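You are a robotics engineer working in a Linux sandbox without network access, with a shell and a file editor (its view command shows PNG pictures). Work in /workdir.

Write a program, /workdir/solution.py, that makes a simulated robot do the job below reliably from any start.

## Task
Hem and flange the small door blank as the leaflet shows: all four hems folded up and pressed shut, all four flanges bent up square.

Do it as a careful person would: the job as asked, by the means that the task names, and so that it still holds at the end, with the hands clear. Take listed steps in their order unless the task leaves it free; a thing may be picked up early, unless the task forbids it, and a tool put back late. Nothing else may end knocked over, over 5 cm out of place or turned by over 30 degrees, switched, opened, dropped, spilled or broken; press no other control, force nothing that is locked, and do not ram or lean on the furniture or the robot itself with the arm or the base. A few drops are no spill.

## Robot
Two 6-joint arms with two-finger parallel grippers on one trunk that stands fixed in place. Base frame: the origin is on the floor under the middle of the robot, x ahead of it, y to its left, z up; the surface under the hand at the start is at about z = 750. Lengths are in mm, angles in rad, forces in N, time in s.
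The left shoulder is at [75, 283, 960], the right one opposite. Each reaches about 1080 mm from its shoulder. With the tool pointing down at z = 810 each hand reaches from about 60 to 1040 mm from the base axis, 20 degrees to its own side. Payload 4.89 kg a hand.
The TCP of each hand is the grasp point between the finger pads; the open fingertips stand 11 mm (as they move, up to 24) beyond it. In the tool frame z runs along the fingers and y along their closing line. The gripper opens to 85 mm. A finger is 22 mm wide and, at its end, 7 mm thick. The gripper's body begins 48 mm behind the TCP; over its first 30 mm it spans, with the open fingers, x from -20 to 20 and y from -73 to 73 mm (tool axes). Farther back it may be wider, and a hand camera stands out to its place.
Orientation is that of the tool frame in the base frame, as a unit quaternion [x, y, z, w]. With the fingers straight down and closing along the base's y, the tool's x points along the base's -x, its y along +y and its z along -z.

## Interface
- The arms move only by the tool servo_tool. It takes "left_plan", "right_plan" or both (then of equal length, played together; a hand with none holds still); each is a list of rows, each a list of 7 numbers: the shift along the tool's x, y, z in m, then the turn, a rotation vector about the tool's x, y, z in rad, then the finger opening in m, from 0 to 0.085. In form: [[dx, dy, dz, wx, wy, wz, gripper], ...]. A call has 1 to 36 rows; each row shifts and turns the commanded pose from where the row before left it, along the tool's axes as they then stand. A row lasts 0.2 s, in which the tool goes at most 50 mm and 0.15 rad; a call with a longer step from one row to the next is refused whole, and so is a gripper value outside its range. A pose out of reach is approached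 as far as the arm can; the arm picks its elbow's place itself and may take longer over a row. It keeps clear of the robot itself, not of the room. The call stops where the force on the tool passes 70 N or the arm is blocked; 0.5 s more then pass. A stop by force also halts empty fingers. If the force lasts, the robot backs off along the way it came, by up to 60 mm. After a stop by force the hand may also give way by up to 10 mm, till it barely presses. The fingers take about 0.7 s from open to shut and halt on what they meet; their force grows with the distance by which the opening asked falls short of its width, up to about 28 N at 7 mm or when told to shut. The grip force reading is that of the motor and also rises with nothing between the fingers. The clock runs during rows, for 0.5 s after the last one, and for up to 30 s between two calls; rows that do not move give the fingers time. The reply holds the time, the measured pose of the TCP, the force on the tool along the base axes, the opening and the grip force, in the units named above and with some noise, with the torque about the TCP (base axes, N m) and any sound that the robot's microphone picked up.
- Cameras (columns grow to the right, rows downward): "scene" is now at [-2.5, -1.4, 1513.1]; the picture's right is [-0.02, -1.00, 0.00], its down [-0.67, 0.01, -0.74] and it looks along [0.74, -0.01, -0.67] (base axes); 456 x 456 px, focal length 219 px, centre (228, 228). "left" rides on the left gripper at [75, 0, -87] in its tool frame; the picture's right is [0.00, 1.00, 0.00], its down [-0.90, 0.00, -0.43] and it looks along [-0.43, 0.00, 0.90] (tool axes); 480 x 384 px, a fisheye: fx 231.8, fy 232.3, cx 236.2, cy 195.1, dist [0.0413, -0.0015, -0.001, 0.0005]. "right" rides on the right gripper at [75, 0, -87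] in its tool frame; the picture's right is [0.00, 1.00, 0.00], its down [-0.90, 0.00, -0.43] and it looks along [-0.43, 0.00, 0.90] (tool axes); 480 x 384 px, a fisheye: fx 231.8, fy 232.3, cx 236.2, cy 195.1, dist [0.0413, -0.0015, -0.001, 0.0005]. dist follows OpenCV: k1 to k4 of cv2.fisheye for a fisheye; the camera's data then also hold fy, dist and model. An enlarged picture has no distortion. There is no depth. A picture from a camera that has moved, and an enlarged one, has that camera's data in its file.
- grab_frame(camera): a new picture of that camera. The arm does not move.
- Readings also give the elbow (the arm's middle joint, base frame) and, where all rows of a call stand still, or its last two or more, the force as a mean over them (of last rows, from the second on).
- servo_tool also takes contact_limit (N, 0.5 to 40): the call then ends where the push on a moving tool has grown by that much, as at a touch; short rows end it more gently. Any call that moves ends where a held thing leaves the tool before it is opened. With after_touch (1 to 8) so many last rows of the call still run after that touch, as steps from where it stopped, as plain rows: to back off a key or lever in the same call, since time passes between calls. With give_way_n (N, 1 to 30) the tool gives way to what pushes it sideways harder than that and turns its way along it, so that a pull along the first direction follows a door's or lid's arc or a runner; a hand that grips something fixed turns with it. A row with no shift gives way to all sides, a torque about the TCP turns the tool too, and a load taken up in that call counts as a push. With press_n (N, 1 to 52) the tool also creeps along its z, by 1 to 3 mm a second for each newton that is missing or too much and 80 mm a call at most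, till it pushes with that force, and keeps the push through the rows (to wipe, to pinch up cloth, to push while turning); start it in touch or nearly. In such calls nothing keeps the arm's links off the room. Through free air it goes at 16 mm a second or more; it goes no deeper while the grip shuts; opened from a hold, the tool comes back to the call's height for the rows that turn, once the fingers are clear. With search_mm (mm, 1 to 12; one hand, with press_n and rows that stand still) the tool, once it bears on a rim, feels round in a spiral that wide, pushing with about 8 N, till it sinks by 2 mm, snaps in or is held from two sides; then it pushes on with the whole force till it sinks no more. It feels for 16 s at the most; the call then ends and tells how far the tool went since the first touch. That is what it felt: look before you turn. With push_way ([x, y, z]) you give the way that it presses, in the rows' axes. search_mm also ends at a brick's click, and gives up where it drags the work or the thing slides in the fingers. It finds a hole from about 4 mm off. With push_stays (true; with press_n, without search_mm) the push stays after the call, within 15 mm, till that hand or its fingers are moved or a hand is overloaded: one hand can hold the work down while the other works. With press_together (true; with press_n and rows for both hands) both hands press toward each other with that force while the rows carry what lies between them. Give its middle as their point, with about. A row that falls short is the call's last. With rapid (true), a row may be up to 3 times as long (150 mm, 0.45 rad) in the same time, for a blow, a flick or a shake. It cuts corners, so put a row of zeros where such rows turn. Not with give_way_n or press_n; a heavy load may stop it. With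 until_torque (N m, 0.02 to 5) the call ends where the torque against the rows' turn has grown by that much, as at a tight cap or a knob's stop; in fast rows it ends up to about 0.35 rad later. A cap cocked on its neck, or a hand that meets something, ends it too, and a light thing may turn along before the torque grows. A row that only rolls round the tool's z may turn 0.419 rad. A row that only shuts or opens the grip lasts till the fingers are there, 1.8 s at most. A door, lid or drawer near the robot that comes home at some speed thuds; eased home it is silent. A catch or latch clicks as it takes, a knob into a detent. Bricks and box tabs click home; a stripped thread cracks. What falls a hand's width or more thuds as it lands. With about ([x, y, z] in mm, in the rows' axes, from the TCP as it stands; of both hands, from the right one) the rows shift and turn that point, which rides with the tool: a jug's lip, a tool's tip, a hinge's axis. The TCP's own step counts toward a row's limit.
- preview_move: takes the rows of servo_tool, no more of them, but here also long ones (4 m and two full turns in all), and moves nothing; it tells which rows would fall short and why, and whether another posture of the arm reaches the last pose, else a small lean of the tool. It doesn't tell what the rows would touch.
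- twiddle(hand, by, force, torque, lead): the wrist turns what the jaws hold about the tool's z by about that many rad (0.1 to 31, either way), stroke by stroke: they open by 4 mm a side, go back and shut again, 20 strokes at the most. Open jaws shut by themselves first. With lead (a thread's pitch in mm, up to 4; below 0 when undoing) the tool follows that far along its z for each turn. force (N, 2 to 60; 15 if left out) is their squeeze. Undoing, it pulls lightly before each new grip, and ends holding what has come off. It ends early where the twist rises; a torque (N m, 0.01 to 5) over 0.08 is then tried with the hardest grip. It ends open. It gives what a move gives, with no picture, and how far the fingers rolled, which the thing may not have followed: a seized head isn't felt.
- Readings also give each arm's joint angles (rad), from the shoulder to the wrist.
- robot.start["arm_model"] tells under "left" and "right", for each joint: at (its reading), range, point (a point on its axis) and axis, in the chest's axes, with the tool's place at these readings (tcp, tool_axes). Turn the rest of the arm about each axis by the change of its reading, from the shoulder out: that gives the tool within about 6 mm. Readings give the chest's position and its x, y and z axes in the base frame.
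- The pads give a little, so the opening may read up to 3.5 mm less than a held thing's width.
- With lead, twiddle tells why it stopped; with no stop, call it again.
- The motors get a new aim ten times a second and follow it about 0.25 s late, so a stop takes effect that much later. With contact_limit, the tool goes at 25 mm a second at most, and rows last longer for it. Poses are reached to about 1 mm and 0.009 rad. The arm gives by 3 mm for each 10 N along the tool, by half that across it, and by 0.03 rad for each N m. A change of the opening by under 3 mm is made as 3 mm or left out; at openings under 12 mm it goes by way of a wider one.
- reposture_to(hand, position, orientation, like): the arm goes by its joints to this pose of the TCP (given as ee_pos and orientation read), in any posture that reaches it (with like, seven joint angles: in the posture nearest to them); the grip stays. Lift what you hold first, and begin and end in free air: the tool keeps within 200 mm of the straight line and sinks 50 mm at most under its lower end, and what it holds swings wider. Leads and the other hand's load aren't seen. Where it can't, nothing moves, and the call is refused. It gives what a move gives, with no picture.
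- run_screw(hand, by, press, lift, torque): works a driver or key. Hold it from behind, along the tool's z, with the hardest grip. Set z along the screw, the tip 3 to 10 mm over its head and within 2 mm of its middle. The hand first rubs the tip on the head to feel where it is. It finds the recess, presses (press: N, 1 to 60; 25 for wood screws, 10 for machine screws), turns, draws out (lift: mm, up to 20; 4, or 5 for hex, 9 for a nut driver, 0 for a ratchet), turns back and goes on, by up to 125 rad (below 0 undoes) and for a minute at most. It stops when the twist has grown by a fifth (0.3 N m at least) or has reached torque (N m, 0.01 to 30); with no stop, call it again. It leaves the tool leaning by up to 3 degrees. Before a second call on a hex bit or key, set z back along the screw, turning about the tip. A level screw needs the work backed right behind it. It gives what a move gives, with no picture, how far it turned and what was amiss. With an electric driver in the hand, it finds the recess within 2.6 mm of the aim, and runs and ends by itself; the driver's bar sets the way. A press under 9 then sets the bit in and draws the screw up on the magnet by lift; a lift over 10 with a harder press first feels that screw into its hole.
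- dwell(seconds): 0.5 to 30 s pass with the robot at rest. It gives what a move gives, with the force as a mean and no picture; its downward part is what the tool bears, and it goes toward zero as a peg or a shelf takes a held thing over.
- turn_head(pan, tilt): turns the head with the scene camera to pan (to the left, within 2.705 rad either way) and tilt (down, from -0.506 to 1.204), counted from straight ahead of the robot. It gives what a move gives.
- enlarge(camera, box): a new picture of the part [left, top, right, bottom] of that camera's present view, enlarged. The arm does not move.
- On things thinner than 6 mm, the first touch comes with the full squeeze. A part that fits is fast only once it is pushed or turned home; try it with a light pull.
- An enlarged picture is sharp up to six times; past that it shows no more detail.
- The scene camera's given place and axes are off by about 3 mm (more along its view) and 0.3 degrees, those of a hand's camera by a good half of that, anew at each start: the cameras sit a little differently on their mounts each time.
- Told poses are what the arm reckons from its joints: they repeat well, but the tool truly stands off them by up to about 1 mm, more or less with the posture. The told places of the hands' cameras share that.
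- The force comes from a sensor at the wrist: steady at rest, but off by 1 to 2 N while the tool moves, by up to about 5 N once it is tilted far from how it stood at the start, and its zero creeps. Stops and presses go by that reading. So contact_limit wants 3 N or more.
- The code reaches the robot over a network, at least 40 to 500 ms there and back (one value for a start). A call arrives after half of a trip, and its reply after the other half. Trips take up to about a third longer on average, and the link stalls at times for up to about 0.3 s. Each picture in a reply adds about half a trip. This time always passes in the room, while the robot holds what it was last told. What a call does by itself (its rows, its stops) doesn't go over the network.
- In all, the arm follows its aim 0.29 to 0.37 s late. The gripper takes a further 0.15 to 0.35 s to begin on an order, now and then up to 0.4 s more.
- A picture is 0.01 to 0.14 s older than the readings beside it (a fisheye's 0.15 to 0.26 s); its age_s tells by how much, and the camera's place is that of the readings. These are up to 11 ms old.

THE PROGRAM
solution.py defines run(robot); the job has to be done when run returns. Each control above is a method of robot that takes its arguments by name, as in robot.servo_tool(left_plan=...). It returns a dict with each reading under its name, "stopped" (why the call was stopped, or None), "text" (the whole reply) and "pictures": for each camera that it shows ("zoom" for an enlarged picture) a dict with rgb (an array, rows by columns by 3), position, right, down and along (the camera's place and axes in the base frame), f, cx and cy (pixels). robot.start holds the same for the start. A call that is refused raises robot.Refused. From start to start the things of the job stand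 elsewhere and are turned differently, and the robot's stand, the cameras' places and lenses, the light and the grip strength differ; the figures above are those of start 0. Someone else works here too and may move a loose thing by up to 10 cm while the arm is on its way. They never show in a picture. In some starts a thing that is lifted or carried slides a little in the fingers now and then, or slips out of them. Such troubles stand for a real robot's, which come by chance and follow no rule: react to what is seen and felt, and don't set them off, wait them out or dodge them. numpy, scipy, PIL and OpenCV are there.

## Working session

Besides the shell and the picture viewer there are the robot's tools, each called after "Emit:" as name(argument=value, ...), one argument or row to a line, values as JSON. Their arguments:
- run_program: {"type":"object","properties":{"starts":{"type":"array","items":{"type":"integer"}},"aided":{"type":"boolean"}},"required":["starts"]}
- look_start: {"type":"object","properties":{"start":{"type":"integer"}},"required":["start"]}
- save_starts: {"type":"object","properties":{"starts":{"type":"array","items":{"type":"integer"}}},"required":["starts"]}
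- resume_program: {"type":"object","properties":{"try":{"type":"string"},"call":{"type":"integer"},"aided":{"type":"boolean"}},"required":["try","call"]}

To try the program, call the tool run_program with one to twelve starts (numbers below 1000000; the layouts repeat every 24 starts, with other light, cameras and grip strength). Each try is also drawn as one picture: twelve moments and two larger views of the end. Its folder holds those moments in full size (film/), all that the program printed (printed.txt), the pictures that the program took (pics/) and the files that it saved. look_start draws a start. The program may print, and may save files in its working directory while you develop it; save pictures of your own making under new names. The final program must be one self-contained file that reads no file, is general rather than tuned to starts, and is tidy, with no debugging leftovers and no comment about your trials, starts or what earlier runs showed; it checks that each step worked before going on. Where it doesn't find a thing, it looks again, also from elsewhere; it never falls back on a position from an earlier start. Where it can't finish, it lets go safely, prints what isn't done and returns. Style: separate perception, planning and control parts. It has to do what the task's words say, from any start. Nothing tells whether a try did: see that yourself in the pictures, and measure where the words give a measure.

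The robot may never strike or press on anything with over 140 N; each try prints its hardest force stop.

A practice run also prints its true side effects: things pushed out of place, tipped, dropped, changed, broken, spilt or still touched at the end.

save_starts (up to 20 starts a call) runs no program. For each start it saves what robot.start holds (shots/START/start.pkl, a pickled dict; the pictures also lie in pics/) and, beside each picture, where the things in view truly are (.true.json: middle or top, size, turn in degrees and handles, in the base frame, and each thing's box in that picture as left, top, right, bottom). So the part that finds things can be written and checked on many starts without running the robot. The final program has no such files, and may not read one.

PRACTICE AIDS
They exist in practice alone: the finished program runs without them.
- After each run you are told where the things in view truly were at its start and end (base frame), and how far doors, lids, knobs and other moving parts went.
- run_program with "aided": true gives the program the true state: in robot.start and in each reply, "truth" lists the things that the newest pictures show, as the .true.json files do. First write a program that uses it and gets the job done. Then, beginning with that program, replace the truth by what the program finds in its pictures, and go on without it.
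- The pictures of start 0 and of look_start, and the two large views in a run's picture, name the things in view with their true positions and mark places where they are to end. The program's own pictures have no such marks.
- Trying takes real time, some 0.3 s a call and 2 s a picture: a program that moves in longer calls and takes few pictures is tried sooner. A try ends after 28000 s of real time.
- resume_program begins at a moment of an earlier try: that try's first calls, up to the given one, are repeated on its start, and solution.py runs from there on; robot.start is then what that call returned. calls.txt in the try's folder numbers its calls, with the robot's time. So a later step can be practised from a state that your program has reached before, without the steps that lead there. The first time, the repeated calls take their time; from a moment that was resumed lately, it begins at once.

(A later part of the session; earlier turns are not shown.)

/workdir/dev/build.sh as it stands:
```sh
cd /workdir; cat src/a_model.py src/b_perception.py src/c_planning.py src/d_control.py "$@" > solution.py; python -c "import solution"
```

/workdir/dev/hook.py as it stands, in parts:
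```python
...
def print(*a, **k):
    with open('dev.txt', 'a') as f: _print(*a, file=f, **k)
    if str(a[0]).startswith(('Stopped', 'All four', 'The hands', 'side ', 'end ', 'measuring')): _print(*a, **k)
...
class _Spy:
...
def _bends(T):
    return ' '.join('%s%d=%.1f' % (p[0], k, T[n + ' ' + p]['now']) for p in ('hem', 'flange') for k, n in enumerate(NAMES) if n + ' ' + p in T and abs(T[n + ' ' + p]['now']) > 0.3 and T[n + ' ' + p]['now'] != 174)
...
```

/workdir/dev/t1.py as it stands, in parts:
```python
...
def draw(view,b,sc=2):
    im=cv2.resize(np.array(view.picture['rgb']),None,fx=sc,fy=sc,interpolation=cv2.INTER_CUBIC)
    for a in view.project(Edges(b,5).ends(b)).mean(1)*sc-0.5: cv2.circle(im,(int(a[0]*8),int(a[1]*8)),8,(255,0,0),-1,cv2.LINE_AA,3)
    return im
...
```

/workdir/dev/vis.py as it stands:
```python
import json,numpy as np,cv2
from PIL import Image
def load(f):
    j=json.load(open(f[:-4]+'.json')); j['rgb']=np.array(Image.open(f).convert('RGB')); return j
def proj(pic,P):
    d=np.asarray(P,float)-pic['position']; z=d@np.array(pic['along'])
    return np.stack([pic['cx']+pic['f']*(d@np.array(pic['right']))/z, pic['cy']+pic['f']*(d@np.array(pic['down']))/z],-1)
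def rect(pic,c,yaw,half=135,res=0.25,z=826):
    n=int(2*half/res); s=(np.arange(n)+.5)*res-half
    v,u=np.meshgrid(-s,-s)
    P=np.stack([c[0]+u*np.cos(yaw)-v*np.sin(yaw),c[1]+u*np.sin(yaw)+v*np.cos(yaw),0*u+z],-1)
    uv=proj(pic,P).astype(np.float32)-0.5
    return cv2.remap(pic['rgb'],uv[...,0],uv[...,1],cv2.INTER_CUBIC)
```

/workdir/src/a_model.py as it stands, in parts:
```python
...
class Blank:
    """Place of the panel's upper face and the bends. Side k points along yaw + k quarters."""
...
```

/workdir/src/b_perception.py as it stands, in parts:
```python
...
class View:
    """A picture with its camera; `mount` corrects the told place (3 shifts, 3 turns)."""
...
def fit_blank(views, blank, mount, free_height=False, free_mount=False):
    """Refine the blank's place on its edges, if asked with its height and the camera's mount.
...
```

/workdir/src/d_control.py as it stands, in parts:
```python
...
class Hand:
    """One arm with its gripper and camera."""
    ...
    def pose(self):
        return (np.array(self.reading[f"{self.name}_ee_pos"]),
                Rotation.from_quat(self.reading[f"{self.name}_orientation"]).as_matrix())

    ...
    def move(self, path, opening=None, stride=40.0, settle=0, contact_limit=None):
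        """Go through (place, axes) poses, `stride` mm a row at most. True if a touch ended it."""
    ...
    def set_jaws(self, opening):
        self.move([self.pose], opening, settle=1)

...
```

View /workdir/runs/014_start3/film.png

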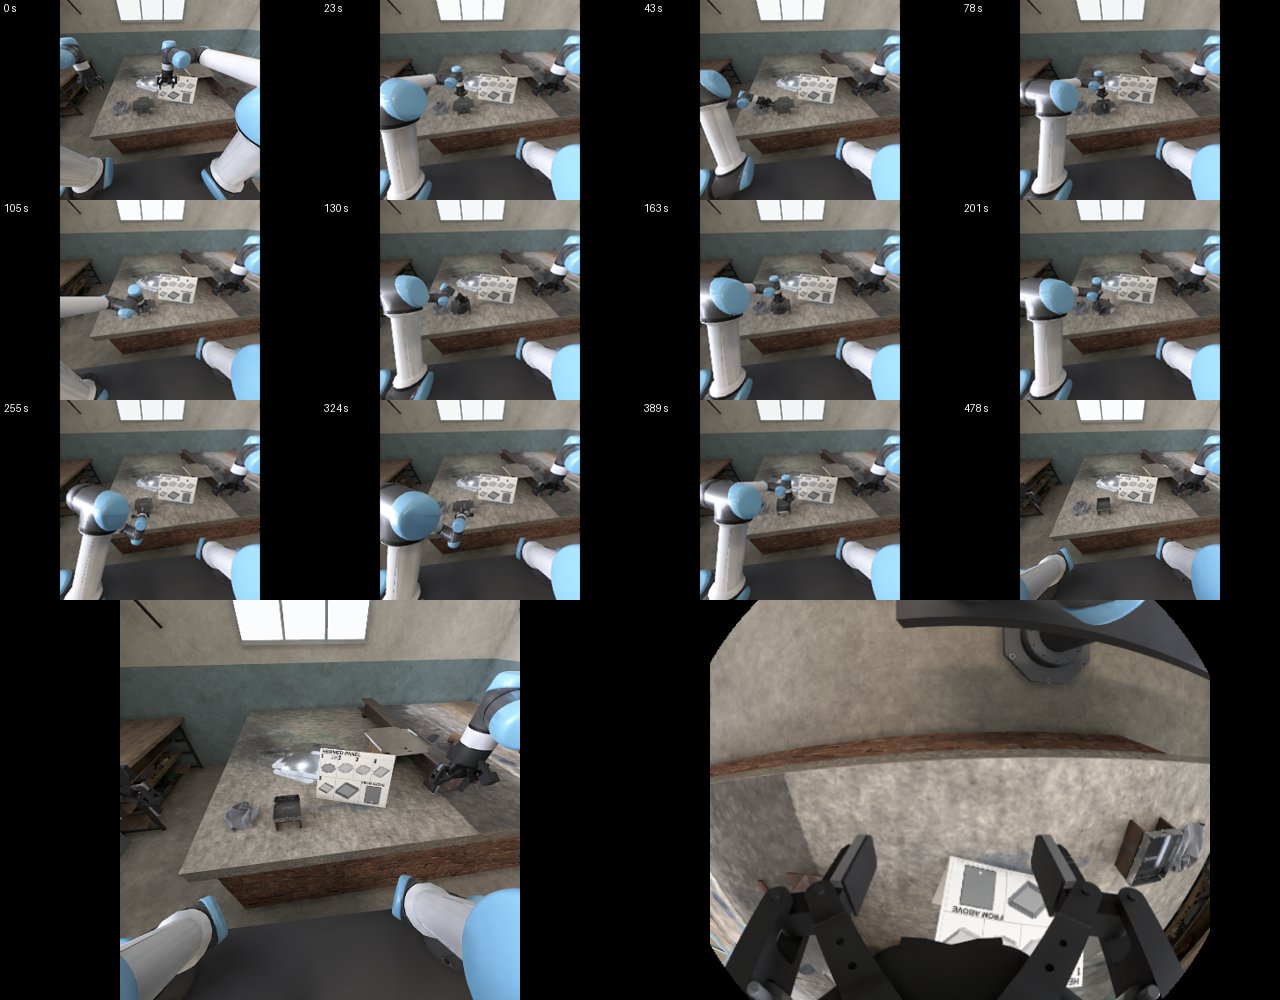

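Emit:
run_program(
  starts=[4,8,6],
  aided=true,
)

```text
start 4: the program ran to its end; ended at 127 s after 63 calls; force stops 0; side effects: none; picture: runs/015_start4/film.png
truly, at the start (base frame, mm): left side hem of the small door blank middle [738.0, -38.0, 826.0], turned to -0.0 degrees (shut 0.0, open 90.0); lock end hem of the small door blank middle [611.0, -130.0, 826.0], turned to -0.0 degrees (shut 0.0, open 90.0); left side flange of the small door blank middle [736.0, -60.0, 826.0], turned to -0.0 degrees (shut 0.0, open 90.0); lock end flange of the small door blank middle [633.0, -132.0, 826.0], turned to -0.0 degrees (shut 0.0, open 90.0); right side hem of the small door blank middle [718.0, -244.0, 826.0], turned to -0.0 degrees (shut 0.0, open 90.0); right side flange of the small door blank middle [720.0, -223.0, 826.0], turned to -0.0 degrees (shut 0.0, open 90.0); leaflet middle [739.0, -598.0, 883.0], turned -119.0 degrees; small door blank middle [728.0, -141.0, 826.0], turned -96.0 degrees; channel offcut middle [728.0, -141.0, 787.0], turned -96.0 degrees; cotton rag middle [820.0, 113.0, 765.0], its own corners [[828.0, 173.0, 751.0], [917.0, 108.0, 755.0], [840.0, 50.0, 761.0], [710.0, 174.0, 751.0]], 36% lying open
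truly, at the end (base frame, mm): 
truly, parts that move: left side hem of the small door blank turns from 0 (shut) to 90 (open) degrees: -0 at the start, -0 to -0 on the way, -0 at the end; lock end hem of the small door blank turns from 0 (shut) to 90 (open) degrees: -0 at the start, -0 to -0 on the way, -0 at the end; left side flange of the small door blank turns from 0 (shut) to 90 (open) degrees: -0 at the start, -0 to -0 on the way, -0 at the end; lock end flange of the small door blank turns from 0 (shut) to 90 (open) degrees: -0 at the start, -0 to -0 on the way, -0 at the end; right side hem of the small door blank turns from 0 (shut) to 90 (open) degrees: -0 at the start, -0 to -0 on the way, -0 at the end; right side flange of the small door blank turns from 0 (shut) to 90 (open) degrees: -0 at the start, -0 to -0 on the way, -0 at the end; hinge end flange of the small door blank turns from 0 (shut) to 90 (open) degrees: -0 at the start, -0 to -0 on the way, -0 at the end; hinge end hem of the small door blank turns from 0 (shut) to 90 (open) degrees: -0 at the start, -0 to -0 on the way, -0 at the end
side hem 1: the blank has been moved
side hem 1: the blank has been moved
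side hem 1: the blank has been moved
side hem 1: the blank has been moved
Stopped: side hem 1 failed 4 times. Not done: side hem 1, side hem 2, end hem 2, end hem 1, side flange 2, side flange 1, end flange 1, end flange 2.

start 8: the program ran to its end; ended at 431 s after 201 calls; force stops 0; side effects: none; picture: runs/015_start8/film.png
truly, at the start (base frame, mm): lock end hem of the small door blank middle [671.0, 161.0, 826.0], turned to -0.0 degrees (shut 0.0, open 90.0); lock end flange of the small door blank middle [692.0, 162.0, 826.0], turned to -0.0 degrees (shut 0.0, open 90.0)
truly, at the end (base frame, mm): 
truly, parts that move: lock end hem of the small door blank turns from 0 (shut) to 90 (open) degrees: -0 at the start, -0 to 174 on the way, 174 at the end; lock end flange of the small door blank turns from 0 (shut) to 90 (open) degrees: -0 at the start, -0.1 to 90.8 on the way, 90.7 at the end; right side flange of the small door blank turns from 0 (shut) to 90 (open) degrees: -0 at the start, -0.2 to 90.1 on the way, 90.1 at the end; left side flange of the small door blank turns from 0 (shut) to 90 (open) degrees: -0 at the start, -0.2 to 90.4 on the way, 90.4 at the end; hinge end flange of the small door blank turns from 0 (shut) to 90 (open) degrees: -0 at the start, -0.2 to 90.3 on the way, 90.1 at the end; right side hem of the small door blank turns from 0 (shut) to 90 (open) degrees: -0 at the start, -0 to 174 on the way, 174 at the end; left side hem of the small door blank turns from 0 (shut) to 90 (open) degrees: -0 at the start, -0 to 174 on the way, 174 at the end; hinge end hem of the small door blank turns from 0 (shut) to 90 (open) degrees: -0 at the start, -0 to 174 on the way, 174 at the end
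All four hems are shut and all four flanges are square.

start 6: the program ran to its end; ended at 316 s after 140 calls; force stops 0; side effects: rag was pushed out of place; picture: runs/015_start6/film.png
truly, at the start (base frame, mm): right side hem of the small door blank middle [641.0, -128.0, 826.0], turned to -0.0 degrees (shut 0.0, open 90.0); right side flange of the small door blank middle [642.0, -107.0, 826.0], turned to -0.0 degrees (shut 0.0, open 90.0); left side hem of the small door blank middle [650.0, 78.0, 826.0], turned to -0.0 degrees (shut 0.0, open 90.0); lock end hem of the small door blank middle [529.0, -20.0, 826.0], turned to -0.0 degrees (shut 0.0, open 90.0); lock end flange of the small door blank middle [550.0, -21.0, 826.0], turned to -0.0 degrees (shut 0.0, open 90.0); left side flange of the small door blank middle [649.0, 56.0, 826.0], turned to -0.0 degrees (shut 0.0, open 90.0); small door blank middle [646.0, -25.0, 826.0], turned -93.0 degrees; leaflet middle [766.0, -361.0, 883.0], turned -112.0 degrees; channel offcut middle [646.0, -25.0, 787.0], turned -93.0 degrees; cotton rag middle [724.0, 233.0, 765.0], its own corners [[729.0, 294.0, 751.0], [822.0, 233.0, 755.0], [747.0, 171.0, 761.0], [612.0, 289.0, 751.0]], 36% lying open; hinge end flange of the small door blank middle [742.0, -30.0, 826.0], turned to -0.0 degrees (shut 0.0, open 90.0)
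truly, at the end (base frame, mm): 
truly, parts that move: right side hem of the small door blank turns from 0 (shut) to 90 (open) degrees: -0 at the start, -0 to 174 on the way, 174 at the end; right side flange of the small door blank turns from 0 (shut) to 90 (open) degrees: -0 at the start, -0.2 to 0.9 on the way, 0.7 at the end; left side hem of the small door blank turns from 0 (shut) to 90 (open) degrees: -0 at the start, -0 to 174 on the way, 174 at the end; lock end hem of the small door blank turns from 0 (shut) to 90 (open) degrees: -0 at the start, -0 to 174 on the way, 174 at the end; lock end flange of the small door blank turns from 0 (shut) to 90 (open) degrees: -0 at the start, -0.2 to -0 on the way, -0 at the end; left side flange of the small door blank turns from 0 (shut) to 90 (open) degrees: -0 at the start, -0.1 to -0 on the way, -0 at the end; hinge end flange of the small door blank turns from 0 (shut) to 90 (open) degrees: -0 at the start, -0.2 to 0.2 on the way, 0.2 at the end; hinge end hem of the small door blank turns from 0 (shut) to 90 (open) degrees: -0 at the start, -0 to 127.9 on the way, 124.8 at the end
Stopped: the blank is not to be seen. Not done: end hem 1, side flange 2, side flange 1, end flange 1, end flange 2.
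```

```bash
cd /workdir; cut -c1-170 runs/015_start4/dev.txt | head -12; echo; cut -c1-190 runs/015_start6/dev.txt; echo; grep -v CONF runs/015_start8/dev.txt | cut -c1-170 | head -12
```

```text
 #4 t5 LOC [ 729.8 -139.5  826. ] -5.6 sh0.69   
 #6 t10 LOC [ 724.  -139.5  825.2] -5.8 sh0.78 err [-3.8  1.8] -0.3  
   #8 CONF [-0.   0.9] 0.76 [-0.  1.] 0.76
   NOTE 10 stopped in row 11 (right hand): the force on the tool changed by as much as was asked; the commanded pose now lies on the row's line, as far along as the tool 
CAL right [ 725.9 -141.1  824.8] err [-1.8  0.3] -0.3 [-0.9  0.1  1.8] [-3.  -4.4 -1. ]
== side hem 1 1 right
   #21 CONF [-0.9 -7.9] 0.43 [ -1.8 -11.3] 0.49
side hem 1: the blank has been moved
 #28 t52 LOC [ 725.7 -142.2  824.8] -5.9 sh0.92 err [-2.  -0.8] -0.4  ch [2.1 0.1]
== side hem 1 1 right
   #32 CONF [-1.  -7.8] 0.34 [-94.1 -30.7] 0.39
side hem 1: the blank has been moved

 #4 t4 LOC [635.5 -21.1 826. ] -2.4 sh0.90   
 #6 t11 LOC [643.8 -27.2 825.1] -2.6 sh0.96 err [-2.2 -2.1] -0.1  
   #8 CONF [0. 1.] 0.72 [0.  1.1] 0.71
   NOTE 10 stopped in row 9 (left hand): the force on the tool changed by as much as was asked; the commanded pose now lies on the row's line, as far along as the tool got ["stopped in row 9
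CAL left [645.  -25.9 825.1] err [-1.  -0.7] 0.1 [2.4 1.5 0.9] [ 1.5 -2.  -5.4]
== side hem 1 1 left
   #20 CONF [-0.5 -1.3] 0.62 [-0.5 -1.2] 0.62
   w1.3 [-1.  2.  1.]   w1.3 [1. 1. 3.]   w1.3 [-0.  0. -0.]   w1.3 [0. 1. 0.] #32 t72 LOC [616.8 -24.3 825.1] -92.3 sh0.88 err [0.3 0.2] 0.1 h1=127.5 ch [1.  0.9]
   #34 CONF [-0.1  0.2] 0.89 [-0.6  0.2] 0.89
   gap 0.8 F [-3.6, 3.1, 19.6]
 #40 t88 LOC [620.8 -24.7 825.1] -92.5 sh0.94 err [-0.7  0.5] 0.2  ch [1.  0.9]
== side hem 2 3 left
   #42 CONF [-0.4  0.4] 0.69 [-0.4 -0.9] 0.71
 #47 t101 LOC [645.  -26.4 825.1] -92.6 sh0.96 err [-1.   0.5] 0.1  ch [1.  0.9]
   #50 CONF [2.8 0.4] 0.59 [ 2.8 -0.5] 0.60
   w1.6 [0. 1. 2.]   w1.3 [-1. -0.  5.]   w1.3 [ 0. -0. -0.]   w1.3 [-0.  2.  1.] #62 t140 LOC [646.2  15.5 825.1] -1.8 sh0.92 err [-0.8 -0.5] 0.1 h3=123.2 f3=0.9 ch [1.  0.9]
   #64 CONF [ 0.1 -0.2] 0.88 [ 0.1 -0.2] 0.88
   gap 0.9 F [-1.5, 2.3, 18.8]
 #70 t160 LOC [646.4  10.8 825.1] -1.7 sh0.94 err [-0.6  0.3] 0.1 f3=0.7 ch [1.  0.9]
== end hem 2 2 left
   #72 CONF [ 0.1 -0.3] 0.71 [ 0.1 -0.3] 0.71
 #77 t173 LOC [660.9 -26.6 825.1] -4.8 sh0.97 err [-0.5 -0.1] 0.3 f3=0.7 ch [1.  0.9]
   #80 CONF [-0.3 -0.5] 0.61 [-0.2 -0.5] 0.62
   w1.6 [1. 1. 3.]   w1.3 [0. 0. 2.]   w1.3 [-1.  1.  0.]   w1.3 [-0.  1. -0.] #93 t218 LOC [605.5 -25.4 825.1] -182.2 sh0.95 err [-0.5  0.1] 0.2 h2=127.6 f3=0.7 ch [1.  0.9]
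   #95 CONF [0.6 0.2] 0.74 [0.9 0.3] 0.80
   gap 1.0 F [-5.6, 1.6, 18.0]
 #101 t235 LOC [610.8 -26.1 825.1] -182.1 sh0.88 err [-1.1  0.5] 0.3 f3=0.7 ch [1.  0.9]
== end hem 1 0 left
   #103 CONF [ 0.2 -0.8] 0.73 [ 0.2 -0.8] 0.72
 #108 t249 LOC [658.8 -26.6 825.1] -182.4 sh0.93 err [-0.7  0.3] 0.2 f3=0.7 ch [1.  0.9]
   #111 CONF [ 1.1 -0.8] 0.66 [ 1.7 -0.8] 0.67
   w1.6 [0. 2. 3.]   w1.3 [-2.  2.  6.]   w1.3 [-0.  1.  0.]   w1.3 [0. 3. 1.]Stopped: the blank is not to be seen. Not done: end hem 1, side flange 2, side flange 1, end flange 1, end flang

 #4 t4 LOC [785.4 167.4 826. ] 3.6 sh0.88   
 #6 t10 LOC [790.2 165.6 826.2] 3.5 sh0.99 err [ 2.7 -2.4] -0.2  
   NOTE 10 stopped in row 11 (left hand): the force on the tool changed by as much as was asked; the commanded pose now lies on the row's line, as far along as the tool g
CAL left [787.8 168.9 825.3] err [0.3 0.9] -0.3 [ 1.2 -1.2 -0.4] [3.3 6.  3.7]
== side hem 1 1 left
   w1.3 [ 2. -0.  3.]   w1.3 [1. 1. 4.]   w1.3 [0. 0. 0.]   w1.3 [ 1. -2.  2.] #32 t63 LOC [762.9 169.3 825.3] -86.9 sh0.96 err [0.  0.4] -0.1 h1=128.3 ch [ 0.2 -0.9]
   gap 1.1 F [-4.0, 1.1, 19.4]
 #40 t78 LOC [768.6 169.1 825.3] -87.1 sh0.97 err [-0.3  0.6] -0.3  ch [ 0.2 -0.9]
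== side hem 2 3 left
 #47 t89 LOC [787.5 168.9 825.3] -87.0 sh0.90 err [-0.3  0.7] -0.1  ch [ 0.2 -0.9]
   w1.3 [ 2. -3.  4.]   w1.3 [-0. -1.  4.]   w1.3 [ 1. -1.  2.]   w1.3 [2. 0. 3.] #62 t124 LOC [786.6 206.5 825.3] 3.1 sh1.00 err [0.1 0.4] -0.0 h3=123.6 f3=0.9 ch [ 0.2 
   gap 1.0 F [-1.3, 2.1, 19.9]
```

View /workdir/runs/015_start6/film.png

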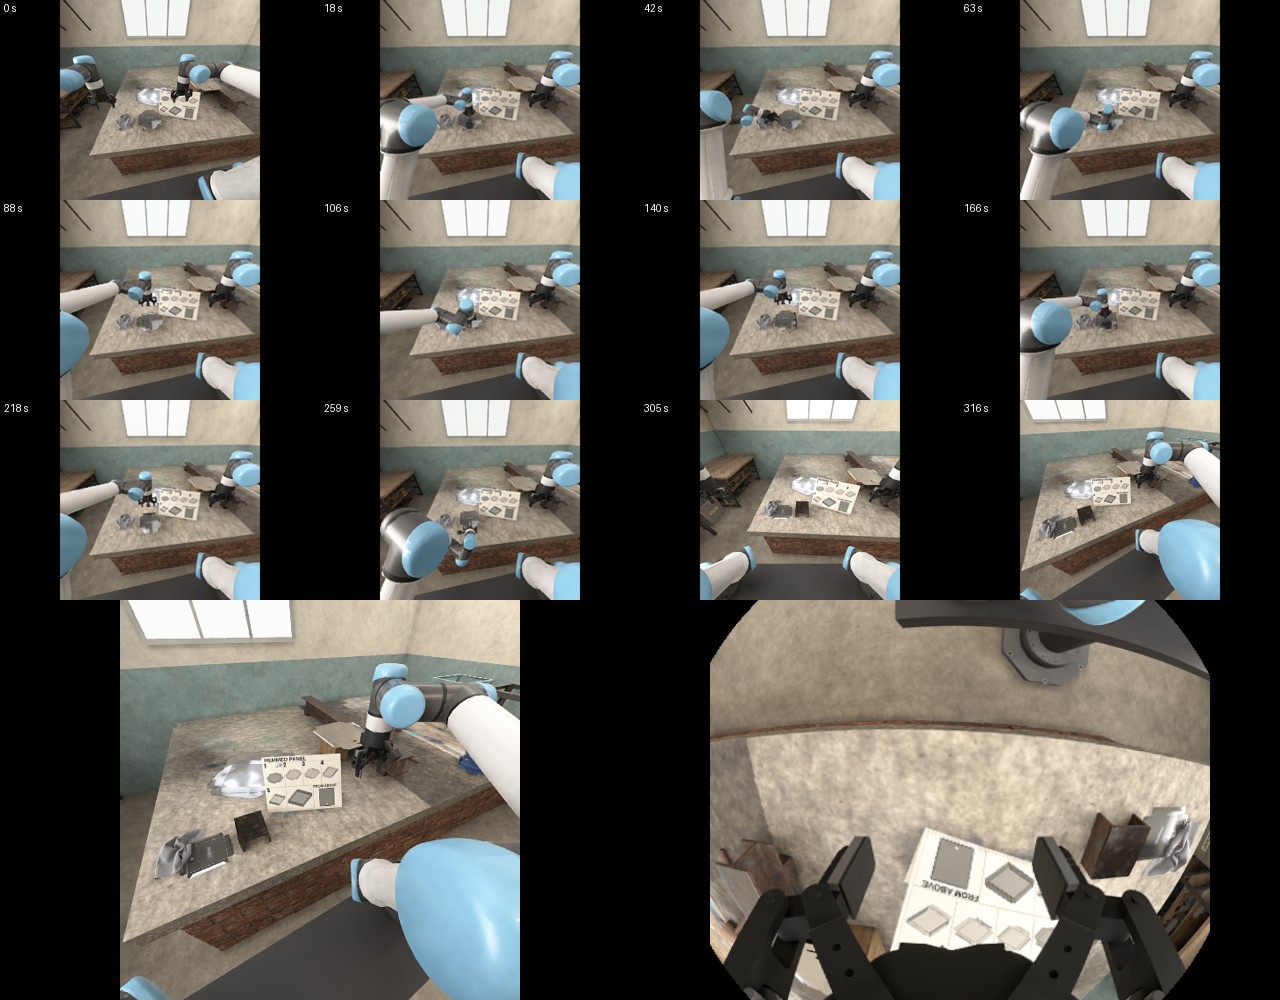

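```bash
cd /workdir; sed -n 112,126p runs/015_start6/calls.txt | tr '\n' ';'; cat > dev/x1.py <<'E'

def run(robot):
    robot=_Spy(robot); h=Hand(robot,'left'); h.opening=0
    def peek(tag):
        robot.grab_frame(camera='left'); T=robot.T; b=T.get('small door blank',{})
        print(tag,h.pose[0],'w',h.width,h.reading['left_contact_force'],_bends(T),b.get('centre'),b.get('tilt'),[T[k]['pivot'] for k in T if k=='hinge hem'])
    peek('held'); h.set_jaws(8.0); peek('open')
    for i in range(5):
        p,a=h.pose; h.move([(p-a[:,2]*4,a)]); peek('back%d'%i)
E
sh dev/build.sh dev/hook.py dev/x1.py
```

```text
112 258.9 s servo_tool;113 261.0 s servo_tool;114 266.6 s servo_tool;115 269.0 s servo_tool;116 270.5 s servo_tool;117 272.3 s servo_tool;118 279.7 s servo_tool;119 281.8 s servo_tool;120 283.6 s servo_tool;121 285.0 s servo_tool;122 287.4 s servo_tool;123 287.9 s enlarge;124 291.1 s servo_tool;125 291.6 s enlarge;126 295.6 s servo_tool;
```

Emit:
resume_program(
  try="015_start6",
  call=118,
  aided=true,
)

```text
start 6: the program ran to its end; ended at 292 s after 13 calls; force stops 0; side effects: none; picture: runs/016_start6/film.png
truly, at the start (base frame, mm): right side hem of the small door blank middle [641.0, -128.0, 826.0], turned to -0.0 degrees (shut 0.0, open 90.0); right side flange of the small door blank middle [642.0, -107.0, 826.0], turned to -0.0 degrees (shut 0.0, open 90.0); left side hem of the small door blank middle [650.0, 78.0, 826.0], turned to -0.0 degrees (shut 0.0, open 90.0); lock end hem of the small door blank middle [529.0, -20.0, 826.0], turned to -0.0 degrees (shut 0.0, open 90.0); lock end flange of the small door blank middle [550.0, -21.0, 826.0], turned to -0.0 degrees (shut 0.0, open 90.0); left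 side flange of the small door blank middle [649.0, 56.0, 826.0], turned to -0.0 degrees (shut 0.0, open 90.0); small door blank middle [646.0, -25.0, 826.0], turned -93.0 degrees; leaflet middle [766.0, -361.0, 883.0], turned -112.0 degrees; channel offcut middle [646.0, -25.0, 787.0], turned -93.0 degrees; cotton rag middle [724.0, 233.0, 765.0], its own corners [[729.0, 294.0, 751.0], [822.0, 233.0, 755.0], [747.0, 171.0, 761.0], [612.0, 289.0, 751.0]], 36% lying open; hinge end flange of the small door blank middle [742.0, -30.0, 826.0], turned to -0.0 degrees (shut 0.0, open 90.0)
truly, at the end (base frame, mm): hinge end hem of the small door blank middle [645.0, -75.0, 831.0], turned to 125.9 degrees (shut 0.0, open 90.0); hinge end flange of the small door blank middle [646.0, -65.0, 826.0], turned to -0.0 degrees (shut 0.0, open 90.0); channel offcut middle [646.0, -25.0, 787.0], turned -93.0 degrees; small door blank middle [650.0, 31.0, 826.0], turned 178.0 degrees; right side flange of the small door blank middle [568.0, 34.0, 826.0], turned to 0.7 degrees (shut 0.0, open 90.0); left side flange of the small door blank middle [731.0, 27.0, 826.0], turned to -0.0 degrees (shut 0.0, open 90.0); right side hem of the small door blank middle [561.0, 34.0, 827.0], turned to 174.0 degrees (shut 0.0, open 90.0); left side hem of the small door blank middle [738.0, 27.0, 826.0], turned to 174.0 degrees (shut 0.0, open 90.0); lock end flange of the small door blank middle [654.0, 126.0, 826.0], turned to -0.0 degrees (shut 0.0, open 90.0); lock end hem of the small door blank middle [654.0, 133.0, 826.0], turned to 174.0 degrees (shut 0.0, open 90.0); cotton rag middle [724.0, 233.0, 765.0], its own corners [[729.0, 294.0, 751.0], [822.0, 233.0, 755.0], [747.0, 171.0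, 761.0], [612.0, 289.0, 751.0]], 36% lying open; leaflet middle [766.0, -361.0, 883.0], turned -112.0 degrees; left side hem of the seventh blank middle [998.0, -55.0, 758.0], turned to -0.0 degrees (shut 0.0, open 90.0); left side hem of the fourth blank middle [992.0, 13.0, 754.0], turned to -0.0 degrees (shut 0.0, open 90.0); left side flange of the fourth blank middle [1015.0, -4.0, 754.0], turned to -0.0 degrees (shut 0.0, open 90.0); left side flange of the seventh blank middle [1024.0, -67.0, 758.0], turned to -0.0 degrees (shut 0.0, open 90.0)
truly, parts that move: right side hem of the small door blank turns from 0 (shut) to 90 (open) degrees: -0 at the start, -0 to 174 on the way, 174 at the end; right side flange of the small door blank turns from 0 (shut) to 90 (open) degrees: -0 at the start, -0.2 to 0.9 on the way, 0.7 at the end; left side hem of the small door blank turns from 0 (shut) to 90 (open) degrees: -0 at the start, -0 to 174 on the way, 174 at the end; lock end hem of the small door blank turns from 0 (shut) to 90 (open) degrees: -0 at the start, -0 to 174 on the way, 174 at the end; lock end flange of the small door blank turns from 0 (shut) to 90 (open) degrees: -0 at the start, -0.2 to -0 on the way, -0 at the end; left side flange of the small door blank turns from 0 (shut) to 90 (open) degrees: -0 at the start, -0.1 to -0 on the way, -0 at the end; hinge end flange of the small door blank turns from 0 (shut) to 90 (open) degrees: -0 at the start, -0.2 to -0 on the way, -0 at the end; hinge end hem of the small door blank turns from 0 (shut) to 90 (open) degrees: -0 at the start, -0 to 127.9 on the way, 125.9 at the end
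```

```bash
cd /workdir; cat $(ls -d runs/* | tail -1)/dev.txt | cut -c1-200
```

```text
held [643.7 -67.1 847.7] w 1.3 [0.0, 3.4, 1.2] h0=127.9 f3=0.7 [650.0, 25.0, 826.0] 0 [[645.0, -85.0, 826.0]]
open [643.8 -67.4 849.1] w 7.0 [-0.7, 2.1, 4.4] h0=126.0 f3=0.7 [650.0, 27.0, 826.0] 0 [[645.0, -83.0, 826.0]]
back0 [643.6 -64.5 850. ] w 8.0 [0.1, 2.6, -1.2] h0=125.9 f3=0.7 [650.0, 30.0, 826.0] 0 [[645.0, -80.0, 826.0]]
back1 [644.  -62.6 853.1] w 8.0 [-0.5, 2.7, -2.3] h0=125.9 f3=0.7 [650.0, 31.0, 826.0] 1 [[645.0, -79.0, 827.0]]
back2 [644.6 -59.3 855.6] w 8.0 [-0.3, 2.6, -1.8] h0=125.9 f3=0.7 [650.0, 31.0, 826.0] 0 [[645.0, -79.0, 826.0]]
back3 [643.8 -57.1 859.2] w 8.0 [-0.1, 2.6, -2.0] h0=125.9 f3=0.7 [650.0, 31.0, 826.0] 0 [[645.0, -79.0, 826.0]]
back4 [644.4 -54.3 862.1] w 8.0 [-0.2, 2.8, -1.4] h0=125.9 f3=0.7 [650.0, 31.0, 826.0] 0 [[645.0, -79.0, 826.0]]
```

```bash
cd /workdir/dev; cat > t3.py <<'E'
from t1 import *
import pickle
def items(run,kind):
    for e in pickle.load(open(f'/workdir/runs/{run}/log.pkl','rb')):
        if e['kind']==kind:
            f=sorted(g for g in glob.glob(f'/workdir/runs/{run}/pics/*.png') if int(g.split('/')[-1][:3])<=e['n']+1)[-1]
            yield e,f,Blank(e['centre'],e['yaw'],e['flange'],e['hem'])
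if __name__=='__main__':
    ims=[]
    for run,ns in (('015_start4',(21,)),('015_start6',(20,50,111))):
        for e,f,b in items(run,'confirm'):
            if e['n'] in ns:
                m=np.zeros(6) if run[-1]=='4' else e['mount']; v=View(load(f),m); ims.append(draw(v,b,1.5))
                for fh in (False,True):
                    n,_,s=fit_blank([v],b,m,free_height=fh); print(f,fh,n.centre-b.centre,round(s,2))
    Image.fromarray(np.vstack([np.hstack(ims[:2]),np.hstack(ims[2:])])).save('/tmp/c.png')
E
python t3.py
```

```text
/workdir/runs/015_start4/pics/020_zoom.png False [-1.11  1.42  0.  ] 0.81
/workdir/runs/015_start4/pics/020_zoom.png True [-1.21  1.32  0.74] 0.85
/workdir/runs/015_start6/pics/021_zoom.png False [ 0.04 -0.33  0.  ] 0.97
/workdir/runs/015_start6/pics/021_zoom.png True [ 0.05 -0.33 -0.01] 0.97
/workdir/runs/015_start6/pics/045_left.png False [-1.74  1.35  0.  ] 0.54
/workdir/runs/015_start6/pics/045_left.png True [-2.29  0.66 -0.73] 0.51
/workdir/runs/015_start6/pics/104_left.png False [ 1.77 -0.53  0.  ] 0.57
/workdir/runs/015_start6/pics/104_left.png True [ 1.87 -0.62 -0.01] 0.6
```

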